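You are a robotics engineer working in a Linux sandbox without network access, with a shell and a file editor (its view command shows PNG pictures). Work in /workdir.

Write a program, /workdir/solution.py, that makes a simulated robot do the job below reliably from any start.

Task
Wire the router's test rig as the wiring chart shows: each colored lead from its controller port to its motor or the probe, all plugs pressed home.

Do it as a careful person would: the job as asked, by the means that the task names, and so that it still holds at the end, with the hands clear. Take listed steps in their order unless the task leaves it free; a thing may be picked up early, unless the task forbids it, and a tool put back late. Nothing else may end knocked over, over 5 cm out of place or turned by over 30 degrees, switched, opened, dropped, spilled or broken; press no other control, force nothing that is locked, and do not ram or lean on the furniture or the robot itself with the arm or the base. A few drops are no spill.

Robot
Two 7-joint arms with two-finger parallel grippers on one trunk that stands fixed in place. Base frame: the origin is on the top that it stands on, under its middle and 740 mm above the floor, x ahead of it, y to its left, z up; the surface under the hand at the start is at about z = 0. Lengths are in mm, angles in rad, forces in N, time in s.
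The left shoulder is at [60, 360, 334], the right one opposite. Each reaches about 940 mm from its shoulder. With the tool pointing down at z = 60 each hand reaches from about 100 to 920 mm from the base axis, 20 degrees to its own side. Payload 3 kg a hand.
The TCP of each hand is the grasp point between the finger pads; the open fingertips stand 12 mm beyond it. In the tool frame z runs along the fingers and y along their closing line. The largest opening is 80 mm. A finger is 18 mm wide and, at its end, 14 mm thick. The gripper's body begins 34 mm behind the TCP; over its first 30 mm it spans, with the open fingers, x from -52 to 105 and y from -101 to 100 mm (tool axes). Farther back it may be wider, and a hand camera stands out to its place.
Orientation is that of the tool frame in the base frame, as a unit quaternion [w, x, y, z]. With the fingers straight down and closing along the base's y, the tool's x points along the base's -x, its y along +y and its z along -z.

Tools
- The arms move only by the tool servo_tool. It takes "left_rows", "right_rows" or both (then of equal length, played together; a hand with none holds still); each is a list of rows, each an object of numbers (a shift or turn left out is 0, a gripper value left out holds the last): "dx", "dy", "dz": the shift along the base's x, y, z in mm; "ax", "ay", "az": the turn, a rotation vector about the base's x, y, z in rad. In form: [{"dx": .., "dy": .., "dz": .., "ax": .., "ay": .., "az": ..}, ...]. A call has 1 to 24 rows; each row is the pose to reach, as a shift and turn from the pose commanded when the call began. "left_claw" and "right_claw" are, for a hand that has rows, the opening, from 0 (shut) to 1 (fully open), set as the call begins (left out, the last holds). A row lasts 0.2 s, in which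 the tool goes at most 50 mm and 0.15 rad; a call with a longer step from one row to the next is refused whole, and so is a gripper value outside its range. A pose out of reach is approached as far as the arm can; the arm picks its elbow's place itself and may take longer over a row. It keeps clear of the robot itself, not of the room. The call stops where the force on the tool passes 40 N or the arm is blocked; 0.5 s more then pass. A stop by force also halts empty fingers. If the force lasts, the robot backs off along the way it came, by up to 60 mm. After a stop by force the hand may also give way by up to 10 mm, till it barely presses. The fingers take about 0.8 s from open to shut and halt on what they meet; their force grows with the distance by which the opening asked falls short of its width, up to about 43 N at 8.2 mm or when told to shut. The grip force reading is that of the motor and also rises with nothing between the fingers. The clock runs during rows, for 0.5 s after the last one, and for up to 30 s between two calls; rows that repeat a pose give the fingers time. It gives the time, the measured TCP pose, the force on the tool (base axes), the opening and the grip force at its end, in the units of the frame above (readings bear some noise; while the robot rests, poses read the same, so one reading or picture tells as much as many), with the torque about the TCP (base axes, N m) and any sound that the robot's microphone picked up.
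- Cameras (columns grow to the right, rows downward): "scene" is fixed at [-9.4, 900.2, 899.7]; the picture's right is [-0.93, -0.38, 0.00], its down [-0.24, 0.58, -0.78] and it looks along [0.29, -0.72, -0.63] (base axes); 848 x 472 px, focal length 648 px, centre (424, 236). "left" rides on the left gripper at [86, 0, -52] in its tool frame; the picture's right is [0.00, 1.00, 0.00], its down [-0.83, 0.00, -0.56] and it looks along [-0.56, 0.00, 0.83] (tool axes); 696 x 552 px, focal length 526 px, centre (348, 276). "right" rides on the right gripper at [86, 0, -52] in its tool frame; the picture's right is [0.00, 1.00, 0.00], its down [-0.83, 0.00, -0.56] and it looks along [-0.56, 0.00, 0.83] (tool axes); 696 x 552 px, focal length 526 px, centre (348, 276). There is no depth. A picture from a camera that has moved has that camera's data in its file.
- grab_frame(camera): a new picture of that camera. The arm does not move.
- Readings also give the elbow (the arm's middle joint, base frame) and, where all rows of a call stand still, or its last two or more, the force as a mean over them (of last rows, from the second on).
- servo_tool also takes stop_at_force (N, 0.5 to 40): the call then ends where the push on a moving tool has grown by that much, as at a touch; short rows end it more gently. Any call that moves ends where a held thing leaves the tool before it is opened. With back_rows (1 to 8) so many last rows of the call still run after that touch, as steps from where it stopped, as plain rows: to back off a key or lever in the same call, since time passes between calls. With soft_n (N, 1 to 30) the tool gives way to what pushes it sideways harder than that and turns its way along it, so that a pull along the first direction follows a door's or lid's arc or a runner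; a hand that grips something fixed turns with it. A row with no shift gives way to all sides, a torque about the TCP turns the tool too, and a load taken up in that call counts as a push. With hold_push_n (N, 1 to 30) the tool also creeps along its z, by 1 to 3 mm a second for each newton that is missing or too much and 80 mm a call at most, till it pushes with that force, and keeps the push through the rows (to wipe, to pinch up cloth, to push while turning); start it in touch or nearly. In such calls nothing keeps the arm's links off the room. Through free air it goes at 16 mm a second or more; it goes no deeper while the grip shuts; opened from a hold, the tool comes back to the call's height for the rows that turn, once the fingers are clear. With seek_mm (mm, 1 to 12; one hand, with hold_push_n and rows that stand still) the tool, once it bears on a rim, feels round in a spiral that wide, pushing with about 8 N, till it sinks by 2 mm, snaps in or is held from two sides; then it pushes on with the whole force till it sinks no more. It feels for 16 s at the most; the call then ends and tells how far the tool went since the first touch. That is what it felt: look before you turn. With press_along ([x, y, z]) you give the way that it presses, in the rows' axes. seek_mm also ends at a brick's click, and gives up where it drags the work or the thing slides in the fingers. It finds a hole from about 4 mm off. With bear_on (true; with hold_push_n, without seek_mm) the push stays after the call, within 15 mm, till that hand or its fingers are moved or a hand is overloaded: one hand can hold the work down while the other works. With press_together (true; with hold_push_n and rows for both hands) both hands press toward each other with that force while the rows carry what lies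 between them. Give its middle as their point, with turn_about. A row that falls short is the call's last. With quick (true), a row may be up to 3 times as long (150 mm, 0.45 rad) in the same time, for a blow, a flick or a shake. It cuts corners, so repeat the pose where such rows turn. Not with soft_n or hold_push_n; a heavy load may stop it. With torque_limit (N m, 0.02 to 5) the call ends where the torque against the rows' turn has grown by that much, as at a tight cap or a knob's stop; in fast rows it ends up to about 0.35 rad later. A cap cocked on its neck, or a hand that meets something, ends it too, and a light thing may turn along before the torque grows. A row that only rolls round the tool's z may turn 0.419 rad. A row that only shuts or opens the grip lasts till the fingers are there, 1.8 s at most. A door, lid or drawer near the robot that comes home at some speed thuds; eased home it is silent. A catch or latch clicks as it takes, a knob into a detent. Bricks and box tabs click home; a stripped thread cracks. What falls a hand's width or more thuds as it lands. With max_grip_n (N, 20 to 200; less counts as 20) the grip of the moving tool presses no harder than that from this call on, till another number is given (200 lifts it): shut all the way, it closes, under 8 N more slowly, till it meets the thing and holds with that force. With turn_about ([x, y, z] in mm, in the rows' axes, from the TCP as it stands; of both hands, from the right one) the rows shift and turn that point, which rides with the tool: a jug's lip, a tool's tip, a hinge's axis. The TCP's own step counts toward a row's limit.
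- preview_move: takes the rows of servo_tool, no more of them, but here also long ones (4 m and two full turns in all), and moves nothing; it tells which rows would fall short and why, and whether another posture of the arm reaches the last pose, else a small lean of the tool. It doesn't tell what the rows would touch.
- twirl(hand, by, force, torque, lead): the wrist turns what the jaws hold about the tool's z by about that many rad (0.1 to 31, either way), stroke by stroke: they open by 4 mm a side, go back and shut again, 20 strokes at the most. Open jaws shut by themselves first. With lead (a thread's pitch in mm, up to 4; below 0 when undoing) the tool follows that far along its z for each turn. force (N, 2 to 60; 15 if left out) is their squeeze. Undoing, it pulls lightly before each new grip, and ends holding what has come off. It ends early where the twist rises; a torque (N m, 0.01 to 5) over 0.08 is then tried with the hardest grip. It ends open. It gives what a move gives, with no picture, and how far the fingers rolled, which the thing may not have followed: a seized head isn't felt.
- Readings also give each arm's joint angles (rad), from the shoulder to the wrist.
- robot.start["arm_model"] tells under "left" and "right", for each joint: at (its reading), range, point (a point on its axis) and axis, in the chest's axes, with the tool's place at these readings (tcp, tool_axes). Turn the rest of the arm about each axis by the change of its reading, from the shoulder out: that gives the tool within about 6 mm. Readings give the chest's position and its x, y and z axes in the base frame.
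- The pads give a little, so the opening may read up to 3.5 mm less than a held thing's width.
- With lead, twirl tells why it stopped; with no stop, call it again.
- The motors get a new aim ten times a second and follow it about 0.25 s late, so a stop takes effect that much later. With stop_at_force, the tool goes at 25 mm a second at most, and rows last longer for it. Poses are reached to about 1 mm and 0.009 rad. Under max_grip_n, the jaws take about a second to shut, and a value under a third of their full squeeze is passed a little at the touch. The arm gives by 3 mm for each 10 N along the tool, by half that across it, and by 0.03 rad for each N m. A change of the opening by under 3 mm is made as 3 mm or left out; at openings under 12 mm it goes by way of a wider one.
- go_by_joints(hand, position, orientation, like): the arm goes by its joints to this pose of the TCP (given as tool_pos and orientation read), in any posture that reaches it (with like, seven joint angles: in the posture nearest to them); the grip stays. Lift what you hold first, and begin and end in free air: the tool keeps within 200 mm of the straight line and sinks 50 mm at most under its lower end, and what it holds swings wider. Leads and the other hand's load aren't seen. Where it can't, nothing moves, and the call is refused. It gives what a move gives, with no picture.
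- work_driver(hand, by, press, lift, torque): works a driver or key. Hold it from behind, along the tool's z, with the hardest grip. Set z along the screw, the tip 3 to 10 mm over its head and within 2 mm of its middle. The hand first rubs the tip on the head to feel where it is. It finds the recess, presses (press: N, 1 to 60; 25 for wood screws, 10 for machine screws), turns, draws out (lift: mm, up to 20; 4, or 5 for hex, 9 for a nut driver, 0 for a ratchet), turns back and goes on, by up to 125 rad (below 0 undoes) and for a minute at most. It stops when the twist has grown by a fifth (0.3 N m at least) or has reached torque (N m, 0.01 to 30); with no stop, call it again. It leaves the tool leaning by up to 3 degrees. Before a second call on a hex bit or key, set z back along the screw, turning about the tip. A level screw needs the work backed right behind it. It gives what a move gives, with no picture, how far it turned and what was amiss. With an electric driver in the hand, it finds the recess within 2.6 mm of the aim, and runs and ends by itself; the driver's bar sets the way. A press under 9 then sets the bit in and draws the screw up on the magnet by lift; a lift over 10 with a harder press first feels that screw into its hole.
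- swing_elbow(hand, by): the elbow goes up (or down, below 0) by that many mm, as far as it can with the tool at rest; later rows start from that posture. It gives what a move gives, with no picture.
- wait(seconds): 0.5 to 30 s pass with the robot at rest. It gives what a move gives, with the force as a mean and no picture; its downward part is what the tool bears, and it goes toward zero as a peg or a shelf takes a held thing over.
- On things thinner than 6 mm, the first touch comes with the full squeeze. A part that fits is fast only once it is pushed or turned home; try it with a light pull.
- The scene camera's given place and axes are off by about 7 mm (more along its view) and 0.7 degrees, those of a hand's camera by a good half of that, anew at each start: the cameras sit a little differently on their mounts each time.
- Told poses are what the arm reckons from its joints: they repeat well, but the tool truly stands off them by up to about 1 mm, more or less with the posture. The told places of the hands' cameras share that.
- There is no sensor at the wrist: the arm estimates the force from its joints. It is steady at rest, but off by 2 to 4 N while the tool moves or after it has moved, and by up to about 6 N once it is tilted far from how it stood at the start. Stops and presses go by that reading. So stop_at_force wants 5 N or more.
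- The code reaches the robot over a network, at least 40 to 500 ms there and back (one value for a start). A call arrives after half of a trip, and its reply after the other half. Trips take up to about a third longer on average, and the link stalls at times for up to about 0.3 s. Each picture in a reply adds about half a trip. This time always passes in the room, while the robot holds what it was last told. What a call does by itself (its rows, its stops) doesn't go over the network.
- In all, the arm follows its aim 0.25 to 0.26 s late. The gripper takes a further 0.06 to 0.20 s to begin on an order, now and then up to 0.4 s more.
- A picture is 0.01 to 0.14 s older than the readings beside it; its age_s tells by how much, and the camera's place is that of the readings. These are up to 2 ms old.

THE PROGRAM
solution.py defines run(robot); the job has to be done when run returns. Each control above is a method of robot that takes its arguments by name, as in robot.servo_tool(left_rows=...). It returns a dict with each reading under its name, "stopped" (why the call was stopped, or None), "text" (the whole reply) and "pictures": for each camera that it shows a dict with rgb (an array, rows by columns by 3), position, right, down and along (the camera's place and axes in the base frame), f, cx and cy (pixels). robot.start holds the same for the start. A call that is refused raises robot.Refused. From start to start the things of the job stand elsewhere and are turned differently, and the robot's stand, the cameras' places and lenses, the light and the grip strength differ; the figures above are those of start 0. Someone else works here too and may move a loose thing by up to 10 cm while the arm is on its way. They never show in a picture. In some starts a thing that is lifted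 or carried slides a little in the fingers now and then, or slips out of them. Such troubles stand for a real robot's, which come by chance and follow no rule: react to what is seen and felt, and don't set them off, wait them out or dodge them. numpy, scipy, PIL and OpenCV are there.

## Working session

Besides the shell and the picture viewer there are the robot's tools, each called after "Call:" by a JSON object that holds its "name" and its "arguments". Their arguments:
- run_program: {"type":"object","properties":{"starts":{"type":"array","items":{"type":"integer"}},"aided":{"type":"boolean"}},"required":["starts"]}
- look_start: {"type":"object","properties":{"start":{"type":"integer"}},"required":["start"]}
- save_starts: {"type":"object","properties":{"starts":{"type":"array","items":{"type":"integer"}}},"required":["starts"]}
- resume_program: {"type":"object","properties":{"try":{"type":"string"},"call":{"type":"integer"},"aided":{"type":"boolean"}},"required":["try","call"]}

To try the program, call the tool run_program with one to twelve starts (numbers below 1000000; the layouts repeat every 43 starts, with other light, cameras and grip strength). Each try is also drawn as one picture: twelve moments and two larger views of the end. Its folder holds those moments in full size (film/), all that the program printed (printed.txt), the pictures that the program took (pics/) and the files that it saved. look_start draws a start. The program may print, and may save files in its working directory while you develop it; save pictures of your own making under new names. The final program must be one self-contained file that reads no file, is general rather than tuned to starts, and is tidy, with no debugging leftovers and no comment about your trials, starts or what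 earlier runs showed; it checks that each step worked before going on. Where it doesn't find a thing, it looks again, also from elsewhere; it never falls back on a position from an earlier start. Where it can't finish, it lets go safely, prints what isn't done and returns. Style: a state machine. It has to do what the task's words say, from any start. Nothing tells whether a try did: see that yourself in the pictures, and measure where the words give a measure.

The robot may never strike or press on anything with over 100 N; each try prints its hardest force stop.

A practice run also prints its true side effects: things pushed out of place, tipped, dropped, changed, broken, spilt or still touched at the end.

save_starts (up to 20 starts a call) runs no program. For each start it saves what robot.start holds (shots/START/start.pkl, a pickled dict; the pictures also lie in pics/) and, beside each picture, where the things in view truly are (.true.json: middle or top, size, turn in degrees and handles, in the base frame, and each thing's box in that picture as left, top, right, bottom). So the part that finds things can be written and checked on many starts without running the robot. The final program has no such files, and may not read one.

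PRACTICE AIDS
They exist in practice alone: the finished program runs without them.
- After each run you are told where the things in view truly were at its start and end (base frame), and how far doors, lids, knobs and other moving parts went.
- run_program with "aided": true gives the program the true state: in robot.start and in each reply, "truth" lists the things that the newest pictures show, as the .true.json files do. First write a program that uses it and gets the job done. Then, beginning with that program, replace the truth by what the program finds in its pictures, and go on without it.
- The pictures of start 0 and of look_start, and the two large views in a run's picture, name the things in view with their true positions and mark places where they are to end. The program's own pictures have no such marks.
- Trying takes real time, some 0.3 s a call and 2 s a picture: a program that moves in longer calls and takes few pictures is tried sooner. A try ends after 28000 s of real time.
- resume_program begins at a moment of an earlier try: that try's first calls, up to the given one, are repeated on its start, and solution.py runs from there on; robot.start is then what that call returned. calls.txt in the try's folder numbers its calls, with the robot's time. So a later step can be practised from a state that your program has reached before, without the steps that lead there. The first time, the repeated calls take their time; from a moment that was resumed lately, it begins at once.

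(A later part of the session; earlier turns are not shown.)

```bash
cd /workdir/dev/src; cat d_plugs.py
```

```text
# ---------------------------------------------------------------- the leads

def rings(*sections):
    """Points round the x axis, for each (x, radius)."""
    circle = level(np.linspace(0, 2 * np.pi, 24, endpoint=False))[:, :2]
    return np.array([[x, *(radius * spoke)] for x, radius in sections for spoke in circle])


def box(low, high, radius=0.0):
    """Points that span a box with rounded edges."""
    spokes = unit(np.array([s for s in itertools.product((0, 1, 2), repeat=3) if sum(s) == 2]))
    middle, half = np.add(high, low) / 2, np.subtract(high, low) / 2
    return np.unique([middle + np.array(signs) * (half - radius + radius * spoke)
                      for signs in itertools.product((1, -1), repeat=3) for spoke in spokes], axis=0)


FLAT_BODY = box(-BODY / 2, BODY / 2, 2.0)
ROUND_BODY = rings((-16, 7.42), (16, 7.42))
FLAT_NOSE = box([16, -7.25, -4.25], [NOSE_TIP - 1, 7.25, 4.25])
ROUND_NOSE = rings((16, 2.7), (23, 2.7), (25, 1.5))
TAIL = rings((-16, 4.7), (-28, 3.2))
FOOTPRINT = np.array([[x, y, 7.5] for x in np.arange(-27.5, 26, 2.5) for y in np.arange(-10, 11, 2.5)
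                      if abs(x) < 17 or abs(y) < 6])


@dataclass(eq=False)
class Plug:
    """A plug's pose: its x points to the nose, its z away from the side that it lies on.

    A flat plug is `on_edge` if that is a narrow side, and `covered` if another cable runs over it.
    """
    color: str
    centre: np.ndarray
    axes: np.ndarray
    on_edge: bool = False
    covered: bool = False
    score: float = 0.0

    @property
    def is_round(self):
        return CHART[self.color] == "PROBE"

    @property
    def width(self):
        return BODY[2] if self.is_round or self.on_edge else BODY[1]

    @property
    def height(self):
        return BODY[1] if self.on_edge else BODY[2]

    @property
    def heading(self):
        return np.arctan2(self.axes[1, 0], self.axes[0, 0])

    @property
    def pitch(self):
        return -np.arcsin(self.axes[2, 0])

    @property
    def body(self):
        return self.place(ROUND_BODY if self.is_round else FLAT_BODY[:, [0, 2, 1]] if self.on_edge else FLAT_BODY)

    @property
    def nose(self):
        return self.place(ROUND_NOSE if self.is_round else FLAT_NOSE[:, [0, 2, 1]] if self.on_edge else FLAT_NOSE)

    def place(self, points):
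        return self.centre + np.asarray(points) @ self.axes.T

    def seen_from(self, position, axes):
        """The plug's pose in the frame of a tool."""
        return replace(self, centre=(self.centre - position) @ axes, axes=axes.T @ self.axes)

    def carried_to(self, position, axes):
        """The other way round: where the held plug is when the tool is at that pose."""
        return replace(self, centre=position + axes @ self.centre, axes=axes @ self.axes)

    def moved(self, change):
        """Shifted and turned by `change`, which counts along and about the plug's own axes."""
        return replace(self, centre=self.place(change[:3]), axes=self.axes @ Rotation.from_rotvec(change[3:]).as_matrix())


def lying(color, point, heading, on_edge=False):
    return Plug(color, np.array([point[0], point[1], BODY[1 if on_edge else 2] / 2]), turn(UP, heading), on_edge)


def hull_of(view, points):
    pixels = view.project(points)
    return pixels[cv2.convexHull(pixels.astype(np.float32), returnPoints=False)[:, 0]]


def outside_hull(hull, pixels):
    """How far the pixels lie outside a convex outline (below zero inside it)."""
    normals = unit((np.roll(hull, -1, 0) - hull)[:, ::-1] * [1, -1])
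    return (pixels @ normals.T - (hull * normals).sum(1)).max(1)


def outside_color(view, plug, pixels):
    """The same for the patch in which the plug shows its color: its body less the nose or tail in front of it."""
    distance = outside_hull(hull_of(view, plug.body), pixels)
    ahead = (view.position - plug.centre) @ plug.axes[:, 0]
    if abs(ahead) > BODY[0] / 2:
        cover = plug.nose if ahead > 0 else plug.place(TAIL)
        distance = np.maximum(distance, -outside_hull(hull_of(view, cover), pixels))
    return distance


def color_share(view, plug, mask=None):
    """The share of that patch which does show the color, or else which lies in `mask`."""
    hull = hull_of(view, plug.body)
    pixels = np.stack(np.meshgrid(*np.linspace(hull.min(0), hull.max(0), 24).T), -1).reshape(-1, 2)
    pixels = pixels[(outside_color(view, plug, pixels) < 0) & view.holds(pixels)]
    return sample(view.masks[plug.color] if mask is None else mask, pixels, 0).mean() if len(pixels) > 30 else 0.0


def color_edges(view, guess, wanted):
    """Pixels on the outline of the plug's color, near where `guess` would show and `wanted` holds."""
    mask = view.masks[guess.color]
    contours = cv2.findContours(mask, cv2.RETR_LIST, cv2.CHAIN_APPROX_NONE)[0]
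    pixels = np.vstack([np.zeros((0, 1, 2)), *contours])[:, 0] + 0.5
    near = outside_hull(hull_of(view, guess.body), pixels) < 8 * view.scale(guess.centre)
    pixels = pixels[view.holds(pixels, 4) & near & wanted(pixels)]
    pixels = pixels[::1 + len(pixels) // 160]
    soft = cv2.GaussianBlur(mask.astype(np.float32), (0, 0), 1.5)
    normals = unit(1e-9 + np.stack([sample(soft, pixels - d) - sample(soft, pixels + d) for d in np.eye(2)], -1))
    chroma = view.chroma * cv2.dilate(mask, np.ones((7, 7), np.uint8)) * (mask | (view.any_color == 0))
    return pixels + falling_edges(chroma, pixels, normals, 2)[:, None] * normals


def is_bulky(view, plug, pixels):
    """Whether the pixels lie at a patch of the plug's color that is too thick for a cable."""
    scale = view.scale(plug.centre)
    core = cv2.distanceTransform(view.masks[plug.color], cv2.DIST_L2, 5) > 3.4 * scale
    return sample(cv2.distanceTransform((~core).astype(np.uint8), cv2.DIST_L2, 5), pixels) < 6.5 * scale


def is_beside(view, points, pixels):
    return outside_hull(hull_of(view, points), pixels) > 0


def fit_plug(view, guess, slack, wanted):
    """Fit the plug to the `wanted` part of its color's outline; `slack` tells how far it may be from `guess`."""
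    pixels, scale = color_edges(view, guess, wanted), view.scale(guess.centre)
    if len(pixels) < 30:
        return replace(guess, score=0.0)
    fits = []
    for tolerances in (np.geomspace(2.0, 0.2, 12), np.geomspace(0.5, 0.2, 8)):
        plug = guess.moved(robust_fit(lambda change: outside_color(view, guess.moved(change), pixels) / scale,
                                      slack, tolerances, 40 / len(pixels)))
        misfit = np.abs(outside_color(view, plug, pixels))
        on_outline = np.sum(misfit < 0.6 + 0.3 * scale) / (np.sum(misfit < 1 + 3 * scale) + 5)
        plug.score = color_share(view, plug) * on_outline
        fits.append(plug)
        if plug.score > 0.75:
            break
    return max(fits, key=lambda fit: fit.score)


def tail_evidence(view, plug):
    """How clearly the black tail, and then the cable, leave the plug's back end: from 0 to 1."""
    tail = view.project(plug.place([[x, y, 2] for x in (-21, -23, -25) for y in (-1, 1)]))
    cable = view.project(plug.place([[x, y, z] for x in (-33, -37) for y in (-3, 0, 3) for z in (0, -3)]))
    nose = view.project(plug.place([[x, 0, 2] for x in (21, 23, 25)]))
    dark = [np.clip(1.3 - 2 * sample(view.brightness, p), 0, 1) * (1 - sample(view.any_color, p, 0))
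            for p in (tail, nose)]
    wired = min(1.0, 3 * sample(view.masks[plug.color], cable, 0).mean())
    return dark[0].mean() * (0.5 + 0.5 * wired) - 0.3 * dark[1].mean() + 0.1 * wired


def find_plugs(view, color, allowed, slack):
    """The loose plugs of one color. They are the patches too thick for a cable, in the `allowed` pixels."""
    mask = view.masks[color] & allowed
    mask |= cv2.morphologyEx(mask, cv2.MORPH_CLOSE, np.ones((13, 13), np.uint8)) & view.any_color
    pixels = np.column_stack([columns, rows]) + 0.5
    depth = (view.at_height(pixels, BODY[2] / 2) - view.position) @ view.axes[:, 2]
    thick = np.zeros_like(mask)
    thick[rows, columns] = cv2.distanceTransform(mask, cv2.DIST_L2, 5)[rows, columns] * depth / view.focal > 5.3
    count, _, _, middles = cv2.connectedComponentsWithStats(thick)
    plugs = []
    for middle in middles[1:count]:
        fits = []
        for on_edge in (False, True):
            point = view.at_height(middle + 0.5, BODY[1 if on_edge else 2] / 2)
            guess = max((lying(color, point, h, on_edge) for h in np.linspace(-np.pi, np.pi, 36, endpoint=False)),
                        key=lambda p: tail_evidence(view, p) + color_share(view, p))
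            fits.append(fit_plug(view, guess, slack, partial(is_bulky, view, guess)))
            if guess.is_round or fits[0].score > 0.88:
                break
        plug = max(fits, key=lambda fit: fit.score - 0.08 * fit.on_edge)
        plug.score *= np.clip(0.2 + 1.6 * tail_evidence(view, plug), 0, 1)
        plug.covered = color_share(view, plug, view.any_color - view.masks[color]) > 0.06
        plugs.append(plug)
    return [plug for plug in plugs if plug.score > 0.15]


def depth_in_socket(view, seated):
    """How much deeper than `seated` a plug appears to sit, or None if there is none."""
    front = seated.place(box([12, -14, -9], [40, 14, 9]))
    plug = fit_plug(view, seated.moved([-3, 0, 0, 0, 0, 0]), SEATED_SLACK,
                    lambda pixels: is_bulky(view, seated, pixels) & is_beside(view, front, pixels))
    return (plug.centre - seated.centre) @ seated.axes[:, 0] if plug.score > 0.4 else None


def fit_held(view, expected):
    """The plug as it is seen between the fingers."""
    cable = expected.place(box([-60, -6, -3], [-25, 6, 6]))
    return fit_plug(view, expected, HELD_SLACK, partial(is_beside, view, cable))


class Scene:
    """The loose plugs and points on the cables that some views show on the table."""

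    def __init__(self, views, rig, slack):
        self.rig = rig
        found, points = [], {color: [] for color in CHART}
        for view in views:
            rows, columns = np.nonzero(view.any_color)
            spots = view.at_height(np.column_stack([columns, rows]) + 0.5, CABLE / 2)
            local = rig.local(spots)
            allowed = np.zeros_like(view.any_color)
            allowed[rows, columns] = (~rig.hides(view.position, spots) & (spots[:, 0] > 40)
                                      & (local[:, 0] < BOARD_DEPTH - 20) & (np.abs(spots[:, 1]) < 720))
            plugs = [plug for color in CHART for plug in find_plugs(view, color, allowed, slack)]
            for plug in plugs:
                plug.score *= 1.0 if view.shows(plug.place([[30, 0, 0], [-40, 0, 0]])).all() else 0.5
                outline = hull_of(view, plug.centre + 1.2 * (plug.body - plug.centre))
                own = cv2.fillConvexPoly(np.zeros_like(allowed), outline.astype(np.int32), 1) & view.masks[plug.color]
                allowed[own > 0] = 0
            found += plugs
            for color in CHART:
                points[color].append(spots[(view.masks[color] & allowed)[rows, columns] > 0])
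        self.cables = {color: np.unique(np.round(np.vstack(p) / 2.5), axis=0) * 2.5 for color, p in points.items()}
        self.plugs, wanted = [], Counter(socket.color for socket in rig.sockets if not socket.filled)
        for plug in sorted(found, key=lambda p: -p.score):
            same = self.of(plug.color)
            if len(same) < wanted[plug.color] and all(np.linalg.norm(p.centre - plug.centre) > 22 for p in same):
                self.plugs.append(plug)
        self.missing = [color for color in CHART if len(self.of(color)) < wanted[color]]

    def of(self, color):
        return [plug for plug in self.plugs if plug.color == color]

    def refine(self, near, point):
        """Take over what a closer look shows round that point."""
        def close(places):
            return np.linalg.norm((places - point)[..., :2], axis=-1) < 45

        self.plugs = ([plug for plug in self.plugs if not close(plug.centre)]
                      + [plug for plug in near.plugs if close(plug.centre)])
        for color, points in self.cables.items():
            self.cables[color] = np.vstack([points[~close(points)], near.cables[color][close(near.cables[color])]])

    def tops(self, color):
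        """How high each point of a cable reaches: it rises toward the sockets that it hangs from."""
        tops = np.full(len(self.cables[color]), CABLE)
        for socket in self.rig.sockets:
            if socket.filled and socket.color == color:
                distance = np.linalg.norm(self.cables[color] - socket.point, axis=1)
                tops = np.maximum(tops, np.interp(distance, [80, 185], [SOCKET_HEIGHT, CABLE]))
        return tops

    def obstacles(self, plug, but_cable=False):
        """Points on all else that lies about; their z is the height of its top."""
        parts = []
        for color, points in self.cables.items():
            distance = np.linalg.norm(points - plug.centre, axis=1)
            tops = np.maximum(self.tops(color), (plug.covered & (distance < 40)) * (plug.height + CABLE))
            wanted = np.full(len(points), True) if color != plug.color else (distance > 48) & (not but_cable)
            parts.append(np.column_stack([points[:, :2], tops])[wanted])
        parts += [other.place(FOOTPRINT) for other in self.plugs
                  if other.color != plug.color or np.linalg.norm(other.centre - plug.centre) > 22]
        return np.vstack(parts)

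    def along_cable(self, color, start):
        """The cable's points and how far along it each is from `start`; it may pass under other cables."""
        points = np.vstack([start, self.cables[color]])
        tree = KDTree(points[:, :2])
        distance = dijkstra(tree.sparse_distance_matrix(tree, 28.0).tocsr(), directed=False, indices=0)
        return points[np.isfinite(distance)][1:], distance[np.isfinite(distance)][1:]

    def cable_at(self, color, point):
        """The cable's middle and heading at that point, or None where it is not one straight strand."""
        near = self.cables[color][np.linalg.norm(self.cables[color][:, :2] - point[:2], axis=1) < 15]
        if len(near) < 12:
            return None
        _, spread, ways = np.linalg.svd(near[:, :2] - near[:, :2].mean(0), full_matrices=False)
        return (near.mean(0), np.arctan2(ways[0, 1], ways[0, 0])) if spread[1] < 0.42 * spread[0] else None
```

```bash
cd /workdir/dev/src; cat e_arm.py f_plan.py
```

```text
# ---------------------------------------------------------------- arms

# How far the arm is kept unfolded on a route, in the order in which these are tried.
SPANS = (290, 340, 245)


def hand_points(pose, opening):
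    """Points on the outside of the hand, at the pose and on the way down to it."""
    palm = [(x, y, z) for x, z in ((-22, -34), (22, -34), (-32, -52), (32, -52), (-32, -80), (32, -80))
            for y in np.linspace(-101, 101, 13)]
    fittings = [(x, y, z) for x, z in ((-52, -45), (-53, -62), (-53, -82), (-50, -105), (60, -56), (92, -49), (105, -66))
                for y in (-26, 0, 26)]
    fingers = [(x, side * (opening / 2 + y), z) for x in (-9, 9) for side in (-1, 1)
               for y, z in ((0, 12.5), (15, 12.5), (20, -6), (26, -25))]
    points = pose[0] + np.array(palm + fittings + fingers) @ pose[1].T
    return np.vstack([points + rise * UP for rise in (0, 14, 28)])


class Arm:
    """One arm: straight moves through waypoints, each a (position, axes) pair, and its camera."""

    def __init__(self, robot, hand):
        self.robot, self.hand, self.side = robot, hand, HANDS[hand]
        self.rig = None
        self.home = (np.array([415.0, 375.0 * self.side, 380.0]),
                     turn([1, 0, 0], -0.34 * self.side) @ tool_axes(0, 0.25))
        self.aside = np.array([400.0, 620.0 * self.side, 400.0]), tool_axes(0.65 * self.side, 0.1)
        self.home_joints = np.array([0.3, -0.85, -0.4, 2.7, 0.0, 1.0, -3.15])
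        self.shoulder = (np.array(robot.start["chest position"])
                         + np.array(robot.start["chest axes"]).T @ robot.start["arm_model"][hand]["point"][1])
        self.note(robot.start)

    def note(self, reply, aim=None):
        """Take over a reply's readings. Rows count from `self.aim`, the pose last commanded."""
        self.reply = reply
        w, x, y, z = reply[f"{self.hand}_orientation"]
        self.position = np.array(reply[f"{self.hand}_tool_pos"])
        self.axes = Rotation.from_quat([x, y, z, w]).as_matrix()
        self.force = np.array(reply[f"{self.hand}_contact_force"])
        self.width = reply[f"{self.hand}_grip_width"]
        self.joints = np.array(reply[f"{self.hand}_joint angles"])
        self.aim = aim if aim is not None and self.is_at(aim, 1.3, 0.012) else (self.position, self.axes)

    def is_at(self, pose, shift, angle):
        return (np.linalg.norm(self.position - pose[0]) < shift
                and np.linalg.norm(rotvec(self.axes @ pose[1].T)) < angle)

    def row(self, pose):
        values = np.concatenate([pose[0] - self.aim[0], rotvec(pose[1] @ self.aim[1].T)])
        return dict(zip(("dx", "dy", "dz", "ax", "ay", "az"), values.tolist()))

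    def outward_heading(self, axes):
        """The tool's heading, counted toward the arm's own side and on round the back, as the wrist can turn."""
        return wrap(self.side * np.arctan2(axes[1, 0], axes[0, 0]) - 1.1) + 1.1

    def swing(self, first, last):
        """How far the hand turns about the vertical from one pose to another."""
        return self.side * (self.outward_heading(last[1]) - self.outward_heading(first[1]))

    def between(self, first, last, share):
        """The pose part of the way from one pose to another."""
        swing = self.swing(first, last)
        tilt = rotvec(first[1].T @ turn(UP, -swing) @ last[1])
        return (first[0] + share * (last[0] - first[0]),
                turn(UP, share * swing) @ first[1] @ Rotation.from_rotvec(share * tilt).as_matrix())

    def steps(self, waypoints, stride):
        poses = []
        for first, last in zip([self.aim, *waypoints], waypoints):
            angle = 2 * np.linalg.norm(rotvec(self.between(first, last, 0.5)[1] @ first[1].T))
            count = int(np.ceil(max(np.linalg.norm(last[0] - first[0]) / stride, angle / 0.135, 0.5)))
            poses += [self.between(first, last, step / count) for step in range(1, count + 1)]
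        return poses

    def span(self, pose):
        """How far the arm is unfolded at the pose, and the way from the shoulder to the wrist."""
        out = pose[0] - WRIST * pose[1][:, 2] - self.shoulder
        return np.hypot(np.hypot(*out[:2]) - 88, out[2]), out

    def unfolded(self, pose, least):
        """The pose with the wrist leant and shifted outward till the arm spans `least`, and clear of the rig."""
        span, out = self.span(pose)
        if span >= least:
            return pose
        outward, tilt = unit(out * [1, 1, 0]), min((least - span) / WRIST, 0.4)
        position = pose[0] + (least - span - WRIST * tilt) * outward
        axes = turn(np.cross(UP, outward), tilt) @ pose[1]
        while self.rig.clearance(hand_points((position, axes), self.width)) < 20:
            position = position + 10 * UP
        return position, axes

    def route(self, stops, least):
        """Waypoints along the stops that bend round the shoulder where the arm would fold too far."""
        poses = [self.between(first, last, share) for first, last in zip(stops, stops[1:]) for share in (0, 1 / 3, 2 / 3)]
        return [self.unfolded(pose, least) for pose in poses + [stops[-1]]] + [stops[-1]]

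    def servo(self, poses, opening=None, **options):
        if opening is not None:
            options[f"{self.hand}_claw"] = opening / 80
        self.note(self.robot.servo_tool(**{f"{self.hand}_rows": [self.row(p) for p in poses]}, **options), poses[-1])

    @property
    def hindered(self):
        return bool(self.reply["stopped"]) or any("out of reach" in key for key in self.reply)

    def move(self, waypoints, stride=45.0, **options):
        """Returns whether the arm got through unhindered."""
        poses = self.steps(waypoints, stride)
        while poses:
            part, poses = poses[:20], poses[20:]
            self.servo(part, **options)
            if self.hindered:
                return False
            if poses:
                self.aim = part[-1]
        return True

    def shift(self, offset, **options):
        return self.move([(self.aim[0] + offset, self.aim[1])], **options)

    def touch_down(self, pose):
        """Go down to the pose gently. A stop counts as a touch only if a force remains or if it comes again."""
        for _ in range(3):
            self.aim, height = (self.position, self.axes), self.position[2]
            self.move([raised(pose, (height + pose[0][2]) / 2), pose], stride=2.7, stop_at_force=6)
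            if self.position[2] < pose[0][2] + 1.5 or self.force[2] > 5 or self.position[2] > height - 1:
                break

    def grip(self, opening):
        self.servo([self.aim], opening)

    def travel(self, stops, stride=45.0, **options):
        """Go through the stops, in free air, by the first route that the arm can follow."""
        route = next(filter(self.can_follow, (self.route([self.aim, *stops], least) for least in SPANS)), None)
        return route is not None and self.move(route, stride, **options)

    def gate(self, pose):
        """The place in the free corridor from which the hand goes down to that pose."""
        return np.array([np.clip(pose[0][0], CORRIDOR, self.home[0][0]), pose[0][1], max(pose[0][2], 190)]), pose[1]

    def climb(self):
        """Raise the hand by swinging the arm about its shoulder, which works even with the wrist at its end."""
        out, axes = self.position - self.shoulder, self.axes
        swings = [turn(np.cross(out, UP), angle) for angle in np.arange(0, 0.9, 0.1)]
        poses = [(self.shoulder + swing @ out, swing @ axes) for swing in swings]
        self.move([pose for pose in poses if pose[0][2] < 320], stride=25)

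    def go_home(self):
        """Up, out into the corridor and home; by the joints if that fails or leaves the arm in an odd posture."""
        for _ in range(3):
            if self.position[2] < CARRY_HEIGHT - 5:
                self.move([raised(self.aim, CARRY_HEIGHT)], stride=20)
            if not self.is_at(self.home, 10, 0.1) and not self.travel([self.gate(self.aim), self.home]):
                self.climb()
            if self.is_at(self.home, 10, 0.1) and np.abs(self.joints - self.home_joints).max() < 0.9:
                return True
            if self.position[2] > 200 and self.go_by_joints(self.home, self.home_joints):
                return True
        return self.is_at(self.home, 60, 0.4)

    def ease(self, pose):
        """Roughly how far the pose lies inside the arm's reach and away from the other arm's foot (mm)."""
        position, axes = pose
        span, out = self.span(pose)
        heading = self.outward_heading(axes)
        roll = heading - self.side * np.arctan2(out[1], out[0])
        apart = np.linalg.norm(([position, self.shoulder + out] - self.shoulder * [1, -1, 1])[:, :2], axis=1).min()
        return min(span - 190, 700 - span, apart - 195, 150 * min(roll + 0.45, 5.0 - roll, heading + 1.5, 3.8 - heading))

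    def strain(self, pose):
        """What speaks against a pose that the arm can just reach, or only folded up."""
        ease = self.ease(pose)
        return max(0, 20 - ease) + max(0, 80 - ease) / 15 + max(0, 305 - self.span(pose)[0]) / 6

    def can_follow(self, waypoints):
        try:
            reply = self.robot.preview_move(**{f"{self.hand}_rows": [self.row(p) for p in waypoints]})
        except self.robot.Refused:
            return False
        return "fall short" not in reply["text"]

    def go_by_joints(self, pose, like):
        x, y, z, w = Rotation.from_matrix(pose[1]).as_quat().tolist()
        try:
            self.note(self.robot.go_by_joints(hand=self.hand, position=pose[0].tolist(), orientation=[w, x, y, z],
                                              like=[float(j) for j in like]), pose)
        except self.robot.Refused:
            return False
        return self.is_at(pose, 10, 0.1)

    def look(self):
        view = View(self.robot.grab_frame(camera=self.hand)["pictures"][self.hand])
        return view.corrected(self.rig.mounts[self.hand]) if self.rig else view


def move_together(robot, goals):
    """Move both arms at once, each straight to its pose."""
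    count = max(len(arm.steps([pose], 45.0)) for arm, pose in goals)
    starts = [arm.aim for arm, _ in goals]
    for first in range(0, count, 20):
        shares = np.arange(first + 1, min(first + 20, count) + 1) / count
        paths = [[arm.between(start, pose, share) for share in shares] for start, (arm, pose) in zip(starts, goals)]
        reply = robot.servo_tool(**{f"{arm.hand}_rows": [arm.row(p) for p in path]
                                    for (arm, _), path in zip(goals, paths)})
        for (arm, _), path in zip(goals, paths):
            arm.note(reply, path[-1])
        if any(arm.hindered for arm, _ in goals):
            return False
    return True


# ---------------------------------------------------------------- planning

class Hold(Enum):
    SIDES = auto()
    ENDS = auto()
    CABLE = auto()


@dataclass
class Grasp:
    """A way to take a lead. `plug` is the plug as it will lie once the fingers have shut on it.

    `roll` is the way (1 or -1) in which a plug on edge is to be rolled about its length, or else 0.
    """
    hold: Hold
    arm: Arm
    plug: Plug
    pose: tuple
    opening: float
    width: float
    cost: float
    roll: int = 0

    @property
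    def lean(self):
        return np.arcsin(self.pose[1][2, 0])

    @property
    def lifted(self):
        return raised(self.pose, CARRY_HEIGHT)

    @property
    def held(self):
        """The plug in the tool's frame: the fingers draw it to their middle."""
        held = self.plug.seen_from(*self.pose)
        return replace(held, centre=held.centre * [1, 0, 1])


def tool_pose(held, plug):
    """Where the tool is when the plug that it holds as `held` lies as `plug`."""
    axes = plug.axes @ held.axes.T
    return plug.centre - axes @ held.centre, axes


def crowding(pose, opening, width, obstacles):
    """About how many square cm of other things lie where the fingertips come down and shut."""
    position, axes = pose
    tip = position + 12.5 * axes[:, 2]
    along, across = np.abs((obstacles - tip)[:, :2] @ unit(axes[:2, :2].T).T).T
    under = (along < 11) & (across > width / 2 - 2) & (across < opening / 2 + 17)
    return 0.06 * np.sum(under & (obstacles[:, 2] > tip[2] - 1.5))


class Planner:
    """Weighs the ways to take each loose plug, and the places to put one down."""

    def __init__(self, arms, rig):
        self.arms, self.rig = arms, rig
        self.tried = []

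    def price(self, grasp, obstacles):
        """Add what speaks against the grasp to its cost; returns whether it can be done at all."""
        arm, poses = grasp.arm, (grasp.pose, grasp.lifted)
        if min(map(arm.ease, poses)) < 0 or self.rig.clearance(hand_points(grasp.pose, grasp.opening)) < 2.5:
            return False
        grasp.cost += (max(map(arm.strain, poses)) + np.linalg.norm(grasp.pose[0] - arm.shoulder) / 150
                       + np.interp(crowding(grasp.pose, grasp.opening, grasp.width, obstacles),
                                   [0, 0.25, 0.7, 5], [0, 12, 65, 110]))
        for old in self.tried:
            if old.hold is grasp.hold and old.plug.color == grasp.plug.color:
                near = old.arm is grasp.arm and np.linalg.norm(old.pose[0] - grasp.pose[0]) < 30
                grasp.cost += 25 if near else 3
        return True

    def side_grasps(self, plug, obstacles):
        """Fingers on the plug's sides, the camera over its nose or its tail: the grip that can press it home."""
        grasps = []
        centre = np.array([*plug.centre[:2], max(plug.centre[2], plug.height / 2)])
        pitch = np.clip(plug.pitch, -0.25, 0.15) if centre[2] > plug.height / 2 + 1.5 else 0.0
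        gripped = replace(plug, centre=centre, axes=turn(UP, plug.heading) @ turn([0, 1, 0], pitch))
        for arm, back, high in itertools.product(self.arms, (0, 1), (0, 1)):
            axes = turn(UP, plug.heading) @ turn([0, 1, 0], pitch - 0.2) @ tool_axes(back * np.pi, 0)
            pose = gripped.place([-3, 0, 8.5 + 3.5 * high]), axes
            grasps.append(Grasp(Hold.SIDES, arm, gripped, pose, plug.width + 12, plug.width - PAD_SQUASH,
                                3 * back + high * (12 if plug.is_round else 6)))
        return [grasp for grasp in grasps if self.price(grasp, obstacles)]

    def end_grasps(self, plug, obstacles, leans=(0.28, 0.13), skews=(0, -0.15, 0.15, -0.3, 0.3)):
        """Fingers on the body's two ends, over nose and tail: the hand then lies along the rig and fits beside it."""
        grasps = []
        centre = np.array([*plug.centre[:2], max(plug.centre[2], plug.height / 2)])
        for arm, way, skew, lean in itertools.product(self.arms, (-1, 1), skews, leans):
            gripped = replace(plug, centre=centre, axes=turn(UP, plug.heading + skew))
            axes = tool_axes(gripped.heading + way * np.pi / 2, lean)
            depth = 10.5 + max(6.0, np.max((gripped.nose - centre) @ axes[:, 2]))
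            grasps.append(Grasp(Hold.ENDS, arm, gripped, (centre - axes @ [3, 0, depth], axes), 41.0,
                                BODY[0] - PAD_SQUASH, 30 + (90 if plug.is_round else 40) * abs(skew) + 30 * plug.covered))
        return [grasp for grasp in grasps if self.price(grasp, obstacles)]

    def rolling_grasps(self, plug, obstacles):
        """End grasps with the hand leant far over, so that leaning it the other way lays a plug on edge flat."""
        grasps = self.end_grasps(plug, obstacles, (-0.55, 0.82), (0,))
        for grasp in grasps:
            grasp.roll = int(np.sign(-grasp.lean * grasp.pose[1][:, 1] @ plug.axes[:, 0]))
            grasp.cost += 30 * sum(old.roll == grasp.roll and old.plug.color == plug.color for old in self.tried)
        return grasps

    def cable_grasps(self, scene, plug, points, costs):
        """Fingers on the plug's cable, at any of the points that lies on the table."""
        obstacles = np.vstack([scene.obstacles(plug, but_cable=True), plug.place(FOOTPRINT)])
        hanging = [socket.point for socket in self.rig.sockets if socket.filled and socket.color == plug.color]
        grasps = []
        for point, cost in zip(points, costs):
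            strand = scene.cable_at(plug.color, point)
            if strand and all(np.linalg.norm(point - socket) > 150 for socket in hanging):
                for arm, way in itertools.product(self.arms, (0, np.pi)):
                    pose = np.array([*strand[0][:2], 13.5]), tool_axes(strand[1] + way, 0)
                    grasps.append(Grasp(Hold.CABLE, arm, plug, pose, 22.0, CABLE - PAD_SQUASH, cost))
        return [grasp for grasp in grasps if self.price(grasp, obstacles)]

    def socket_for(self, scene, plug):
        """The free socket on the same side as this end of the lead."""
        free = [socket for socket in self.rig.sockets if socket.color == plug.color and not socket.filled]
        rest = [other.centre for other in scene.of(plug.color) if other is not plug] or scene.cables[plug.color]
        way = np.sign(plug.centre[1] - np.mean(rest, axis=0)[1]) if len(rest) else np.sign(plug.heading)
        return max(free, key=lambda socket: way * socket.point[1])

    def insertion(self, grasp, socket):
        """The tool's pose that seats the plug so gripped, or None if the grip or the arm does not allow it."""
        if grasp.hold is not Hold.SIDES or grasp.plug.on_edge:
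            return None
        pose = tool_pose(grasp.held, self.rig.seated(socket))
        return pose if grasp.arm.ease(pose) > 0 and abs(grasp.arm.swing(grasp.pose, pose)) < 3.5 else None

    def inserting_grasps(self, plug, socket, obstacles):
        """The side grasps, those that can seat the plug apart from those that can only move it."""
        seating, moving = [], []
        for grasp in self.side_grasps(plug, obstacles):
            pose = self.insertion(grasp, socket)
            grasp.cost += grasp.arm.strain(pose) / 2 if pose else 32
            (seating if pose else moving).append(grasp)
        return seating, moving

    def plug_grasps(self, plug, socket, obstacles):
        """All ways to take the plug itself."""
        grasps = [*itertools.chain(*self.inserting_grasps(plug, socket, obstacles)), *self.end_grasps(plug, obstacles)]
        for grasp in grasps:
            grasp.cost += 35 * plug.on_edge
        return grasps + (self.rolling_grasps(plug, obstacles) if plug.on_edge else [])

    def drag_grasps(self, scene, plug):
        points, lengths = scene.along_cable(plug.color, plug.place([-30, 0, 0]))
        some = np.flatnonzero((lengths > 20) & (lengths < 340))[::6]
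        return self.cable_grasps(scene, plug, points[some], 55 + 35 * plug.on_edge + lengths[some] / 12)

    def fetch_grasps(self, scene, color):
        """Ways to draw a plug that is out of sight into the open, by the far part of its cable."""
        known = ([plug.place([-30, 0, 0]) for plug in scene.of(color)]
                 + [s.point - 90 * self.rig.axes[:, 0] for s in self.rig.sockets if s.color == color and s.filled])
        points = scene.cables[color]
        if not len(points):
            return []
        start = points[np.argmin(np.linalg.norm(points - (known[0] if known else points.mean(0)), axis=1))]
        points, lengths = scene.along_cable(color, start)
        last = points[np.argmax(lengths)]
        way = unit(last - points[lengths > lengths.max() - 60].mean(0) + 1e-6)
        unseen = np.clip(LEAD_SPAN - 60 - lengths.max(), 30, 300)
        hidden = replace(lying(color, last + unseen * way, np.arctan2(way[1], way[0])), covered=True)
        some = np.flatnonzero(lengths > lengths.max() - 250)[::6]
        return self.cable_grasps(scene, hidden, points[some], 70 + (lengths.max() - lengths[some]) / 12)

    def in_the_way(self, scene, plug, socket):
        """What it costs that this plug and its cable will hang over other loose plugs."""
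        offsets = [self.rig.local(other.centre) - self.rig.local(socket.point)
                   for other in scene.plugs if other is not plug]
        return sum(100 * (x > -115 and abs(y) < 90) + 15 * (x > -220 and abs(y) < 70) for x, y, _ in offsets)

    def choices(self, scene):
        """Grasps with the sockets that their plugs are meant for, the best first. The controller's ends come early."""
        choices = []
        for plug in scene.plugs:
            socket = self.socket_for(scene, plug)
            grasps = self.plug_grasps(plug, socket, scene.obstacles(plug))
            grasps = sorted(grasps, key=lambda g: g.cost)[:8] + sorted(self.drag_grasps(scene, plug), key=lambda g: g.cost)[:8]
            waiting = 45 * (not socket.on_controller)
            if grasps and self.insertion(grasps[0], socket):
                waiting += self.in_the_way(scene, plug, socket)
            choices += [(grasp.cost + waiting, grasp, socket) for grasp in grasps]
        for color in scene.missing:
            socket = next(socket for socket in self.rig.sockets if socket.color == color and not socket.filled)
            choices += [(grasp.cost, grasp, socket) for grasp in self.fetch_grasps(scene, color)]
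        return [choice[1:] for choice in sorted(choices, key=lambda choice: choice[0])]

    def like(self, scene, grasp, socket):
        """The grasps that differ little from this one, as things lie in the scene."""
        if grasp.hold is Hold.CABLE:
            points = scene.cables[grasp.plug.color]
            offsets = np.linalg.norm((points - grasp.pose[0])[:, :2], axis=1)
            some = np.flatnonzero(offsets < 25)[::3]
            grasps = self.cable_grasps(scene, grasp.plug, points[some], 55 + offsets[some] / 2)
        else:
            grasps = [g for plug in scene.of(grasp.plug.color) if np.linalg.norm(plug.centre - grasp.plug.centre) < 30
                      for g in self.plug_grasps(plug, socket, scene.obstacles(plug))]
        return [g for g in grasps if (g.hold, g.arm, g.roll) == (grasp.hold, grasp.arm, grasp.roll)
                and np.linalg.norm(rotvec(g.pose[1] @ grasp.pose[1].T)) < 0.7 and g.cost < grasp.cost + 28]

    def lookout(self, grasp):
        """The pose over a grasp from which the camera sees what is to be gripped, past the rig's edge."""
        axes = leant(grasp.pose[1], np.clip(grasp.lean, 0, 0.28) - grasp.lean)
        position = np.array([*grasp.pose[0][:2], CARRY_HEIGHT + 5])
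        wanted = grasp.pose[0][None] if grasp.hold is Hold.CABLE else grasp.plug.body
        for _ in range(8):
            if not self.rig.hides(position + axes @ CAMERA + 20 * self.rig.axes[:, 0], wanted).any():
                break
            position = position - 12 * self.rig.axes[:, 0]
        return position, axes

    def place_cost(self, plug, socket, obstacles):
        """How hard the next step would be if a plug lay like this: to insert it, or to roll it flat."""
        grasps = self.rolling_grasps(plug, obstacles) if plug.on_edge else self.inserting_grasps(plug, socket, obstacles)[0]
        offsets = np.abs((obstacles - plug.centre)[:, :2] @ plug.axes[:2, :2])
        crowd = np.exp(-np.maximum(offsets - [30, 14], 0).max(1) / 8) * obstacles[:, 2] / CABLE
        return min((grasp.cost for grasp in grasps), default=200) + 4 * np.sqrt(crowd.sum())

    def slack_left(self, color, point):
        """How much of the lead is to spare if a place on it is at `point`, while its other end is plugged in."""
        ends = [s.point - 80 * self.rig.axes[:, 0] for s in self.rig.sockets if s.color == color and s.filled]
        return min((LEAD_SPAN - 110 - np.linalg.norm(point - end) for end in ends), default=np.inf)

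    def laying_pose(self, grasp, held, target):
        """The tool's pose that lays the held plug on the table where `target` is, and what that costs."""
        if grasp.roll:
            changes = [(-np.sign(grasp.lean) * (1.4 - less), 100 * less) for less in (0, 0.13, 0.26)]
        else:
            changes = [(-less, 15 * less) for less in ((0, 0.17, 0.32) if grasp.hold is Hold.ENDS else (0,))]
        for change, cost in changes:
            axes = leant(tool_pose(held, target)[1], change)
            plug = held.carried_to(np.zeros(3), axes)
            pose = np.array([*(target.centre - plug.centre)[:2], -plug.body[:, 2].min()]), axes
            if (min(grasp.arm.ease(pose), grasp.arm.ease(raised(pose, 70))) > 3
                    and abs(grasp.arm.swing(grasp.pose, pose)) < np.pi
                    and self.rig.clearance(hand_points(pose, grasp.opening)) > 5):
                return pose, cost + grasp.arm.strain(raised(pose, 70))
        return None, 0

    def resting_poses(self, scene, grasp, held, socket):
        """Poses that lay the held plug down in a free place and in line with its springy cable, the best first."""
        plug = grasp.plug
        obstacles = scene.obstacles(plug, but_cable=True)
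        points, lengths = scene.along_cable(plug.color, plug.place([-30, 0, 0]))
        anchor = points[np.argmin(np.abs(lengths - 170))] if lengths.max(initial=0) > 100 else plug.place([-200, 0, 0])
        places = []
        for x, dy in itertools.product(np.arange(-232, -99, 12), np.arange(-150, 151, 25)):
            point = np.array([self.rig.origin[0] + x, plug.centre[1] + dy, BODY[2] / 2])
            heading = np.arctan2(*(point - anchor)[1::-1])
            pose, cost = self.laying_pose(grasp, held, lying(plug.color, point, heading))
            if pose:
                back = 8 * unit(plug.centre - point + 1e-6)
                sprung = [lying(plug.color, point + back, heading + swing, plug.on_edge and not grasp.roll)
                          for swing in (-0.25, 0.25)]
                pushed = np.linalg.norm(plug.centre - anchor) - np.linalg.norm(point - anchor)
                cost += (np.mean([self.place_cost(lain, socket, obstacles) for lain in sprung])
                         + np.linalg.norm(point - plug.centre) / 20 + abs(x + 150) / 10
                         + max(0, pushed) / 3 + max(0, -self.slack_left(plug.color, point)))
                places.append((cost, pose))
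        return [pose for _, pose in sorted(places, key=lambda place: place[0])]

    def drag_goals(self, scene, grasp, socket):
        """Poses to take the held cable to, so that the plug that trails behind ends up easy to grip, the best first."""
        plug, (start, axes) = grasp.plug, grasp.pose
        obstacles = scene.obstacles(plug, but_cable=True)
        length = np.linalg.norm((plug.centre - start)[:2])
        goals = []
        for x, dy in itertools.product(np.arange(-255, -94, 32), np.arange(-360, 361, 30)):
            goal = np.array([self.rig.origin[0] + x, start[1] + dy, 20.0])
            way = np.linspace(start + 10 * UP, goal, 16)
            if any(grasp.arm.ease((point + 25 * UP, axes)) < 0
                   or self.rig.clearance(hand_points((point, axes), grasp.opening)) < 2 for point in way[::-3]):
                continue
            end = plug.centre[:2]
            for point in way[:, :2]:
                end = point + min(length, np.linalg.norm(end - point)) * unit(end - point)
            target = lying(plug.color, end, np.arctan2(*(end - goal[:2])[::-1]), plug.on_edge)
            cost = (np.mean([self.place_cost(target.moved([lag, 0, 0, 0, 0, 0]), socket, obstacles) for lag in (0, 30)])
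                    + np.linalg.norm(goal - start) / 15 + max(0, length - self.slack_left(plug.color, goal))
                    + 100 * (np.linalg.norm(target.centre - plug.centre) < 40)
                    + 2 * max(0, self.rig.local(target.centre)[0] + 30))
            goals.append((cost, (goal, axes)))
        return [pose for _, pose in sorted(goals, key=lambda goal: goal[0])]

    def goals(self, scene, grasp, socket):
        """Where the tool may go with what it grips, the best first."""
        if grasp.hold is Hold.CABLE:
            return self.drag_goals(scene, grasp, socket)
        pose = self.insertion(grasp, socket)
        return [pose] if pose else self.resting_poses(scene, grasp, grasp.held, socket)
```

```bash
cd /workdir/dev/src; cat g_job.py
```

```text
# ---------------------------------------------------------------- the job

# Poses from which the rig is looked at: x, y, z, turn and lean, mirrored for the right hand.
RIG_VIEWS = [[(385, 180, 220, 0.0, 0.1), (430, 270, 135, 0.0, 0.1), (420, 230, 135, 0.7, 0.0),
              (420, 200, 135, -0.7, 0.0), (490, 230, 170, 0.0, -0.25), (430, 170, 200, -0.5, 0.0)],
             [(420, 400, 180, 0.0, 0.1), (430, 380, 135, 0.5, 0.0), (430, 340, 135, -0.5, 0.0)],
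             [(400, 490, 220, 0.0, 0.1), (370, 300, 230, 0.0, 0.2), (370, 150, 260, 0.0, 0.2),
              (440, 150, 150, 0.5, 0.0)]]
# Poses from which the table is searched, in the same form.
SEARCH_VIEWS = [(400, 170, 260, 0.0, 0.25), (410, 500, 300, 0.0, 0.25), (400, 300, 280, 0.0, 0.6)]
MOST_ROUNDS = 40


class State(Enum):
    LOCATE_RIG = auto()
    SURVEY = auto()
    SEARCH = auto()
    RESEAT = auto()
    PLAN = auto()
    INSPECT = auto()
    WITHDRAW = auto()
    GRASP = auto()
    CARRY = auto()
    MEASURE = auto()
    INSERT = auto()
    SET_DOWN = auto()
    DRAG = auto()
    RELEASE = auto()
    GIVE_UP = auto()
    DONE = auto()


class Job:
    """The state machine. Each state is a method that returns the next state."""

    def __init__(self, robot):
        self.robot = robot
        self.arms = [Arm(robot, hand) for hand in HANDS]
        self.rig = self.planner = self.views = self.scene = None
        self.chosen = self.socket = self.held = self.goal = None
        self.rounds = self.pushes = 0

    def step(self, state):
        return getattr(self, state.name.lower())()

    @property
    def arm(self):
        return self.chosen.arm

    def failure(self, then=State.RELEASE):
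        self.planner.tried.append(self.chosen)
        return then

    def move_both(self, x, y, z, heading, lean):
        return move_together(self.robot, [(arm, (np.array([x, y * arm.side, z], float),
                                                 tool_axes(heading * arm.side, lean))) for arm in self.arms])

    def go_home(self):
        """Bring both arms home, first the one that has worked."""
        return all([arm.go_home() for arm in sorted(self.arms, key=lambda arm: arm.is_at(arm.aside, 10, 0.1))])

    def make_room(self):
        """Take both arms aside, so that either can work on the other's half."""
        move_together(self.robot, [(arm, arm.aside) for arm in self.arms])

    def locate_rig(self):
        self.move_both(420, 230, max(340, *(arm.position[2] for arm in self.arms)), np.pi, 0)
        rims = []
        for poses in RIG_VIEWS:
            for x, y, z, swing, lean in poses:
                self.move_both(x, y, z, np.pi + swing, -lean)
                rims += [rim for arm in self.arms for rim in find_rims(arm.hand, arm.look())]
            self.rig = Rig(rims) if len(rims) > 12 else None
            if self.rig and self.rig.complete:
                break
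        else:
            self.rig = None
        self.move_both(430, 300, 330, np.pi / 2, 0)
        move_together(self.robot, [(arm, arm.home) for arm in self.arms])
        if not self.rig:
            return State.GIVE_UP
        for arm in self.arms:
            arm.rig = self.rig
        self.planner = Planner(self.arms, self.rig)
        return State.SURVEY

    def survey(self):
        """See from above which plugs are home and where the others lie."""
        if not self.go_home():
            return State.GIVE_UP
        self.views = [arm.look() for arm in self.arms]
        loose = [socket for socket in self.rig.sockets if self.check(socket)]
        if all(socket.filled for socket in self.rig.sockets):
            return State.DONE
        self.scene = Scene(self.views, self.rig, FAR_SLACK)
        if loose:
            self.socket = loose[0]
            return State.RESEAT
        return State.SEARCH if self.scene.missing else State.PLAN

    def check(self, socket):
        """Keep the socket as filled only if its plug has not come out; returns whether one sticks in it loosely."""
        seated = self.rig.seated(socket)
        views = {arm.hand: view for arm, view in zip(self.arms, self.views) if view.shows(seated.body, 4).all()}
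        depths = {hand: depth for hand, view in views.items() if (depth := depth_in_socket(view, seated)) is not None}
        if depths:
            socket.filled &= np.mean([socket.depths.setdefault(hand, depth) - depth for hand, depth in depths.items()]) < 2
        else:
            socket.filled &= max((color_share(view, seated) for view in views.values()), default=1.0) > 0.3
        return bool(depths) and not socket.filled

    def search(self):
        """Look from other places for the plugs that were not seen."""
        for pose in SEARCH_VIEWS:
            self.move_both(*pose)
            self.views += [arm.look() for arm in self.arms]
            self.scene = Scene(self.views, self.rig, FAR_SLACK)
            if not self.scene.missing:
                break
        move_together(self.robot, [(arm, arm.home) for arm in self.arms])
        return State.PLAN if self.go_home() else State.GIVE_UP

    def another_round(self):
        self.rounds += 1
        return self.rounds <= MOST_ROUNDS

    def reseat(self):
        """Go to a plug that sticks loosely in its socket, to take it and press it home."""
        loose = self.rig.seated(self.socket).moved([-5, 0, 0, 0, 0, 0])
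        grasps, _ = self.planner.inserting_grasps(loose, self.socket, np.zeros((0, 3)))
        if not grasps or not self.another_round():
            return State.GIVE_UP
        self.make_room()
        self.chosen = min(grasps, key=lambda grasp: grasp.cost)
        above = raised(self.chosen.pose, CARRY_HEIGHT + 15)
        arrived = self.arm.travel([self.arm.gate(above), above], opening=self.chosen.opening)
        return State.GRASP if arrived else self.failure()

    def plan(self):
        """Choose the best grasp with which the arm can go all the way."""
        if self.another_round():
            self.make_room()
            for self.chosen, self.socket in self.planner.choices(self.scene)[:60]:
                if self.rehearse():
                    return State.INSPECT
        return State.GIVE_UP

    def rehearse(self):
        """Find a goal for the chosen grasp such that the arm can get to the one and on to the other."""
        grasp, arm, lookout = self.chosen, self.arm, self.planner.lookout(self.chosen)
        ways = ([*arm.route([arm.aim, arm.gate(lookout), lookout], least), grasp.lifted, grasp.pose] for least in SPANS)
        way = next(filter(arm.can_follow, ways), None)
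        for self.goal in self.planner.goals(self.scene, grasp, self.socket)[:12:4] if way else []:
            onward = [[]] if grasp.hold is Hold.CABLE else [
                arm.route([grasp.lifted, raised(self.goal, CARRY_HEIGHT)], least) for least in SPANS]
            if any(arm.can_follow([*way, *route, self.goal]) for route in onward):
                return True
        return False

    def inspect(self):
        """Look at the chosen place from close by, and settle the grasp on what lies there now."""
        grasp, arm, lookout = self.chosen, self.arm, self.planner.lookout(self.chosen)
        if not arm.travel([arm.gate(lookout), lookout], opening=grasp.opening):
            return self.failure()
        self.scene.refine(Scene([arm.look()], self.rig, NEAR_SLACK), grasp.pose[0])
        grasps = self.planner.like(self.scene, grasp, self.socket)
        if grasps:
            self.chosen = min(grasps, key=lambda g: g.cost)
            return State.GRASP
        is_there = any(np.linalg.norm(plug.centre - grasp.plug.centre) < 30 for plug in self.scene.of(grasp.plug.color))
        return State.WITHDRAW if is_there else self.failure()

    def withdraw(self):
        """The closer look speaks against the grasp: plan anew with what it showed."""
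        return self.failure(State.PLAN) if self.arm.go_home() else State.GIVE_UP

    def grasp(self):
        grasp, arm = self.chosen, self.arm
        position, axes = grasp.pose
        if not arm.move([raised(grasp.pose, arm.position[2]), (position + 16 * UP, axes)], stride=25):
            return self.failure()
        arm.touch_down(grasp.pose)
        if arm.position[2] > position[2] + 4.5:
            return self.failure()
        grasp.pose = arm.aim = arm.position, arm.axes
        arm.grip(0)
        if not self.holding():
            return self.failure()
        self.held, self.pushes = grasp.held, 0
        if self.planner.insertion(grasp, self.socket):
            return State.MEASURE if grasp.plug.centre[2] > SOCKET_HEIGHT - 5 else State.CARRY
        self.planner.tried.append(grasp)
        return State.DRAG if grasp.hold is Hold.CABLE else State.SET_DOWN

    def holding(self):
        less, more = {Hold.SIDES: (2.2, 2.2), Hold.ENDS: (2.2, 5.5), Hold.CABLE: (3.0, 2.0)}[self.chosen.hold]
        return -less < self.arm.width - self.chosen.width < more

    def before_socket(self, gap):
        """The tool's pose with the held plug's nose this far in front of its socket."""
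        position, axes = tool_pose(self.held, self.rig.seated(self.socket))
        return position - (gap + NOSE_TIP - SEATED_DEPTH) * self.rig.axes[:, 0], axes

    def carry(self):
        arm = self.arm
        arrived = (arm.move([self.chosen.lifted], stride=30)
                   and arm.travel([raised(self.before_socket(25), CARRY_HEIGHT)], stride=30))
        if not self.holding():
            return self.failure()
        return State.MEASURE if arrived else self.failure(State.SET_DOWN)

    def measure(self):
        """See whether the plug has slid in the fingers, and if so how it lies in them now."""
        arm = self.arm
        arm.move([self.before_socket(25)], stride=15)
        if not self.holding():
            return self.failure()
        view, expected = arm.look(), self.held.carried_to(arm.position, arm.axes)
        seen = fit_held(view, expected)
        near_end = [np.sign(self.held.axes[0, 0]) * BODY[0] / 2, 0, 0]
        shift = np.linalg.norm(seen.place(near_end) - expected.place(near_end))
        if seen.score < 0.5:
            if color_share(view, expected) < 0.7:
                return self.failure(State.SET_DOWN)
        elif self.pushes or shift > 3 or abs(seen.pitch - expected.pitch) > 0.09:
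            self.held = seen.seen_from(arm.position, arm.axes)
        home = self.before_socket(SEATED_DEPTH - NOSE_TIP)
        has_room = self.rig.clearance(hand_points(home, arm.width)) > 0 and arm.ease(home) > -10
        return State.INSERT if has_room else State.SET_DOWN

    def nose_depth(self):
        return self.rig.local(self.arm.position + self.arm.axes @ self.held.place([NOSE_TIP, 0, 0]))[0]

    def clicked(self):
        return "snap" in self.arm.reply.get("heard", "")

    def levelled(self):
        """The tool's pose turned about the socket so as to level a plug that has gone in at a slant."""
        drop = self.arm.position[2] - self.before_socket(0)[0][2]
        swing = turn(self.rig.axes[:, 1], np.clip(-drop / NOSE_TIP, -0.14, 0.14))
        return self.socket.point + swing @ (self.arm.aim[0] - self.socket.point), swing @ self.arm.aim[1]

    def insert(self):
        """Feel the nose into the socket and press it till it clicks, or till it stands a light pull."""
        arm, inward = self.arm, self.rig.axes[:, 0].tolist()
        self.pushes += 1
        arm.move([self.before_socket(8)], stride=20)
        arm.aim = arm.position, arm.axes
        arm.move([self.before_socket(1)], stride=2.5, stop_at_force=9)
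        arm.servo([arm.aim] * 2, hold_push_n=24, seek_mm=5, press_along=inward)
        if not self.clicked() and self.nose_depth() > 0.5 and self.holding():
            arm.servo([self.levelled()] * 6, hold_push_n=20, press_along=inward)
        if not self.clicked() and self.nose_depth() > 0.5 and self.holding():
            arm.servo([arm.aim] * 2, hold_push_n=30, seek_mm=3, press_along=inward)
        self.socket.filled = self.clicked()
        if not self.socket.filled and self.nose_depth() > 7:
            arm.shift(-4 * self.rig.axes[:, 0], stride=1, stop_at_force=8)
            self.socket.filled = self.nose_depth() > 7
        if self.socket.filled:
            self.socket.depths.clear()
            return State.RELEASE
        arm.aim = arm.position, arm.axes
        arm.shift(-(self.nose_depth() + 20) * self.rig.axes[:, 0], stride=8)
        if not self.holding():
            return self.failure()
        return State.MEASURE if self.pushes < 2 else self.failure(State.SET_DOWN)

    def set_down(self):
        arm = self.arm
        if self.rig.local(arm.position)[0] > -70 and arm.position[2] > 40:
            arm.shift(-35 * self.rig.axes[:, 0], stride=15)
        arm.move([raised(arm.aim, CARRY_HEIGHT - 10)], stride=25)
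        poses = self.planner.resting_poses(self.scene, self.chosen, self.held, self.socket)[:24:3]
        pose = next((p for p in poses if arm.can_follow([raised(p, CARRY_HEIGHT - 10), p])), self.chosen.pose)
        if self.holding() and arm.travel([raised(pose, CARRY_HEIGHT - 10)], stride=25):
            arm.move([(pose[0] + 10 * UP, pose[1])], stride=20)
        if self.holding():
            arm.touch_down((np.array([*arm.position[:2], pose[0][2]]), arm.axes))
        return State.RELEASE

    def drag(self):
        """Draw the cable along; one that leads out of sight is lifted high enough to clear the rig."""
        arm = self.arm
        height = 130.0 if self.rig.local(self.chosen.plug.centre)[0] > 0 else 40.0
        arm.move([raised(arm.aim, height), raised((self.goal[0], arm.axes), height)], stride=5, stop_at_force=8)
        arm.aim = arm.position, arm.axes
        arm.shift((self.goal[0][2] - arm.position[2]) * UP, stride=5, stop_at_force=8)
        return State.RELEASE

    def release(self):
        arm = self.arm
        if arm.width < self.chosen.opening - 3:
            arm.aim = arm.position, arm.axes
            arm.grip(self.chosen.opening)
        if self.socket.filled:
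            arm.shift(25 * UP - 20 * self.rig.axes[:, 0], stride=11)
        return State.SURVEY

    def give_up(self):
        if not self.rig:
            print("Not done: the rig's sockets were not all found, so no lead is plugged in.")
            return State.DONE
        self.go_home()
        for socket in self.rig.sockets:
            if not socket.filled:
                print(f"Not done: the {socket.color} lead is not plugged into {socket.name}.")
        return State.DONE


def run(robot):
    job, state = Job(robot), State.LOCATE_RIG
    while state is not State.DONE:
        state = job.step(state)
```

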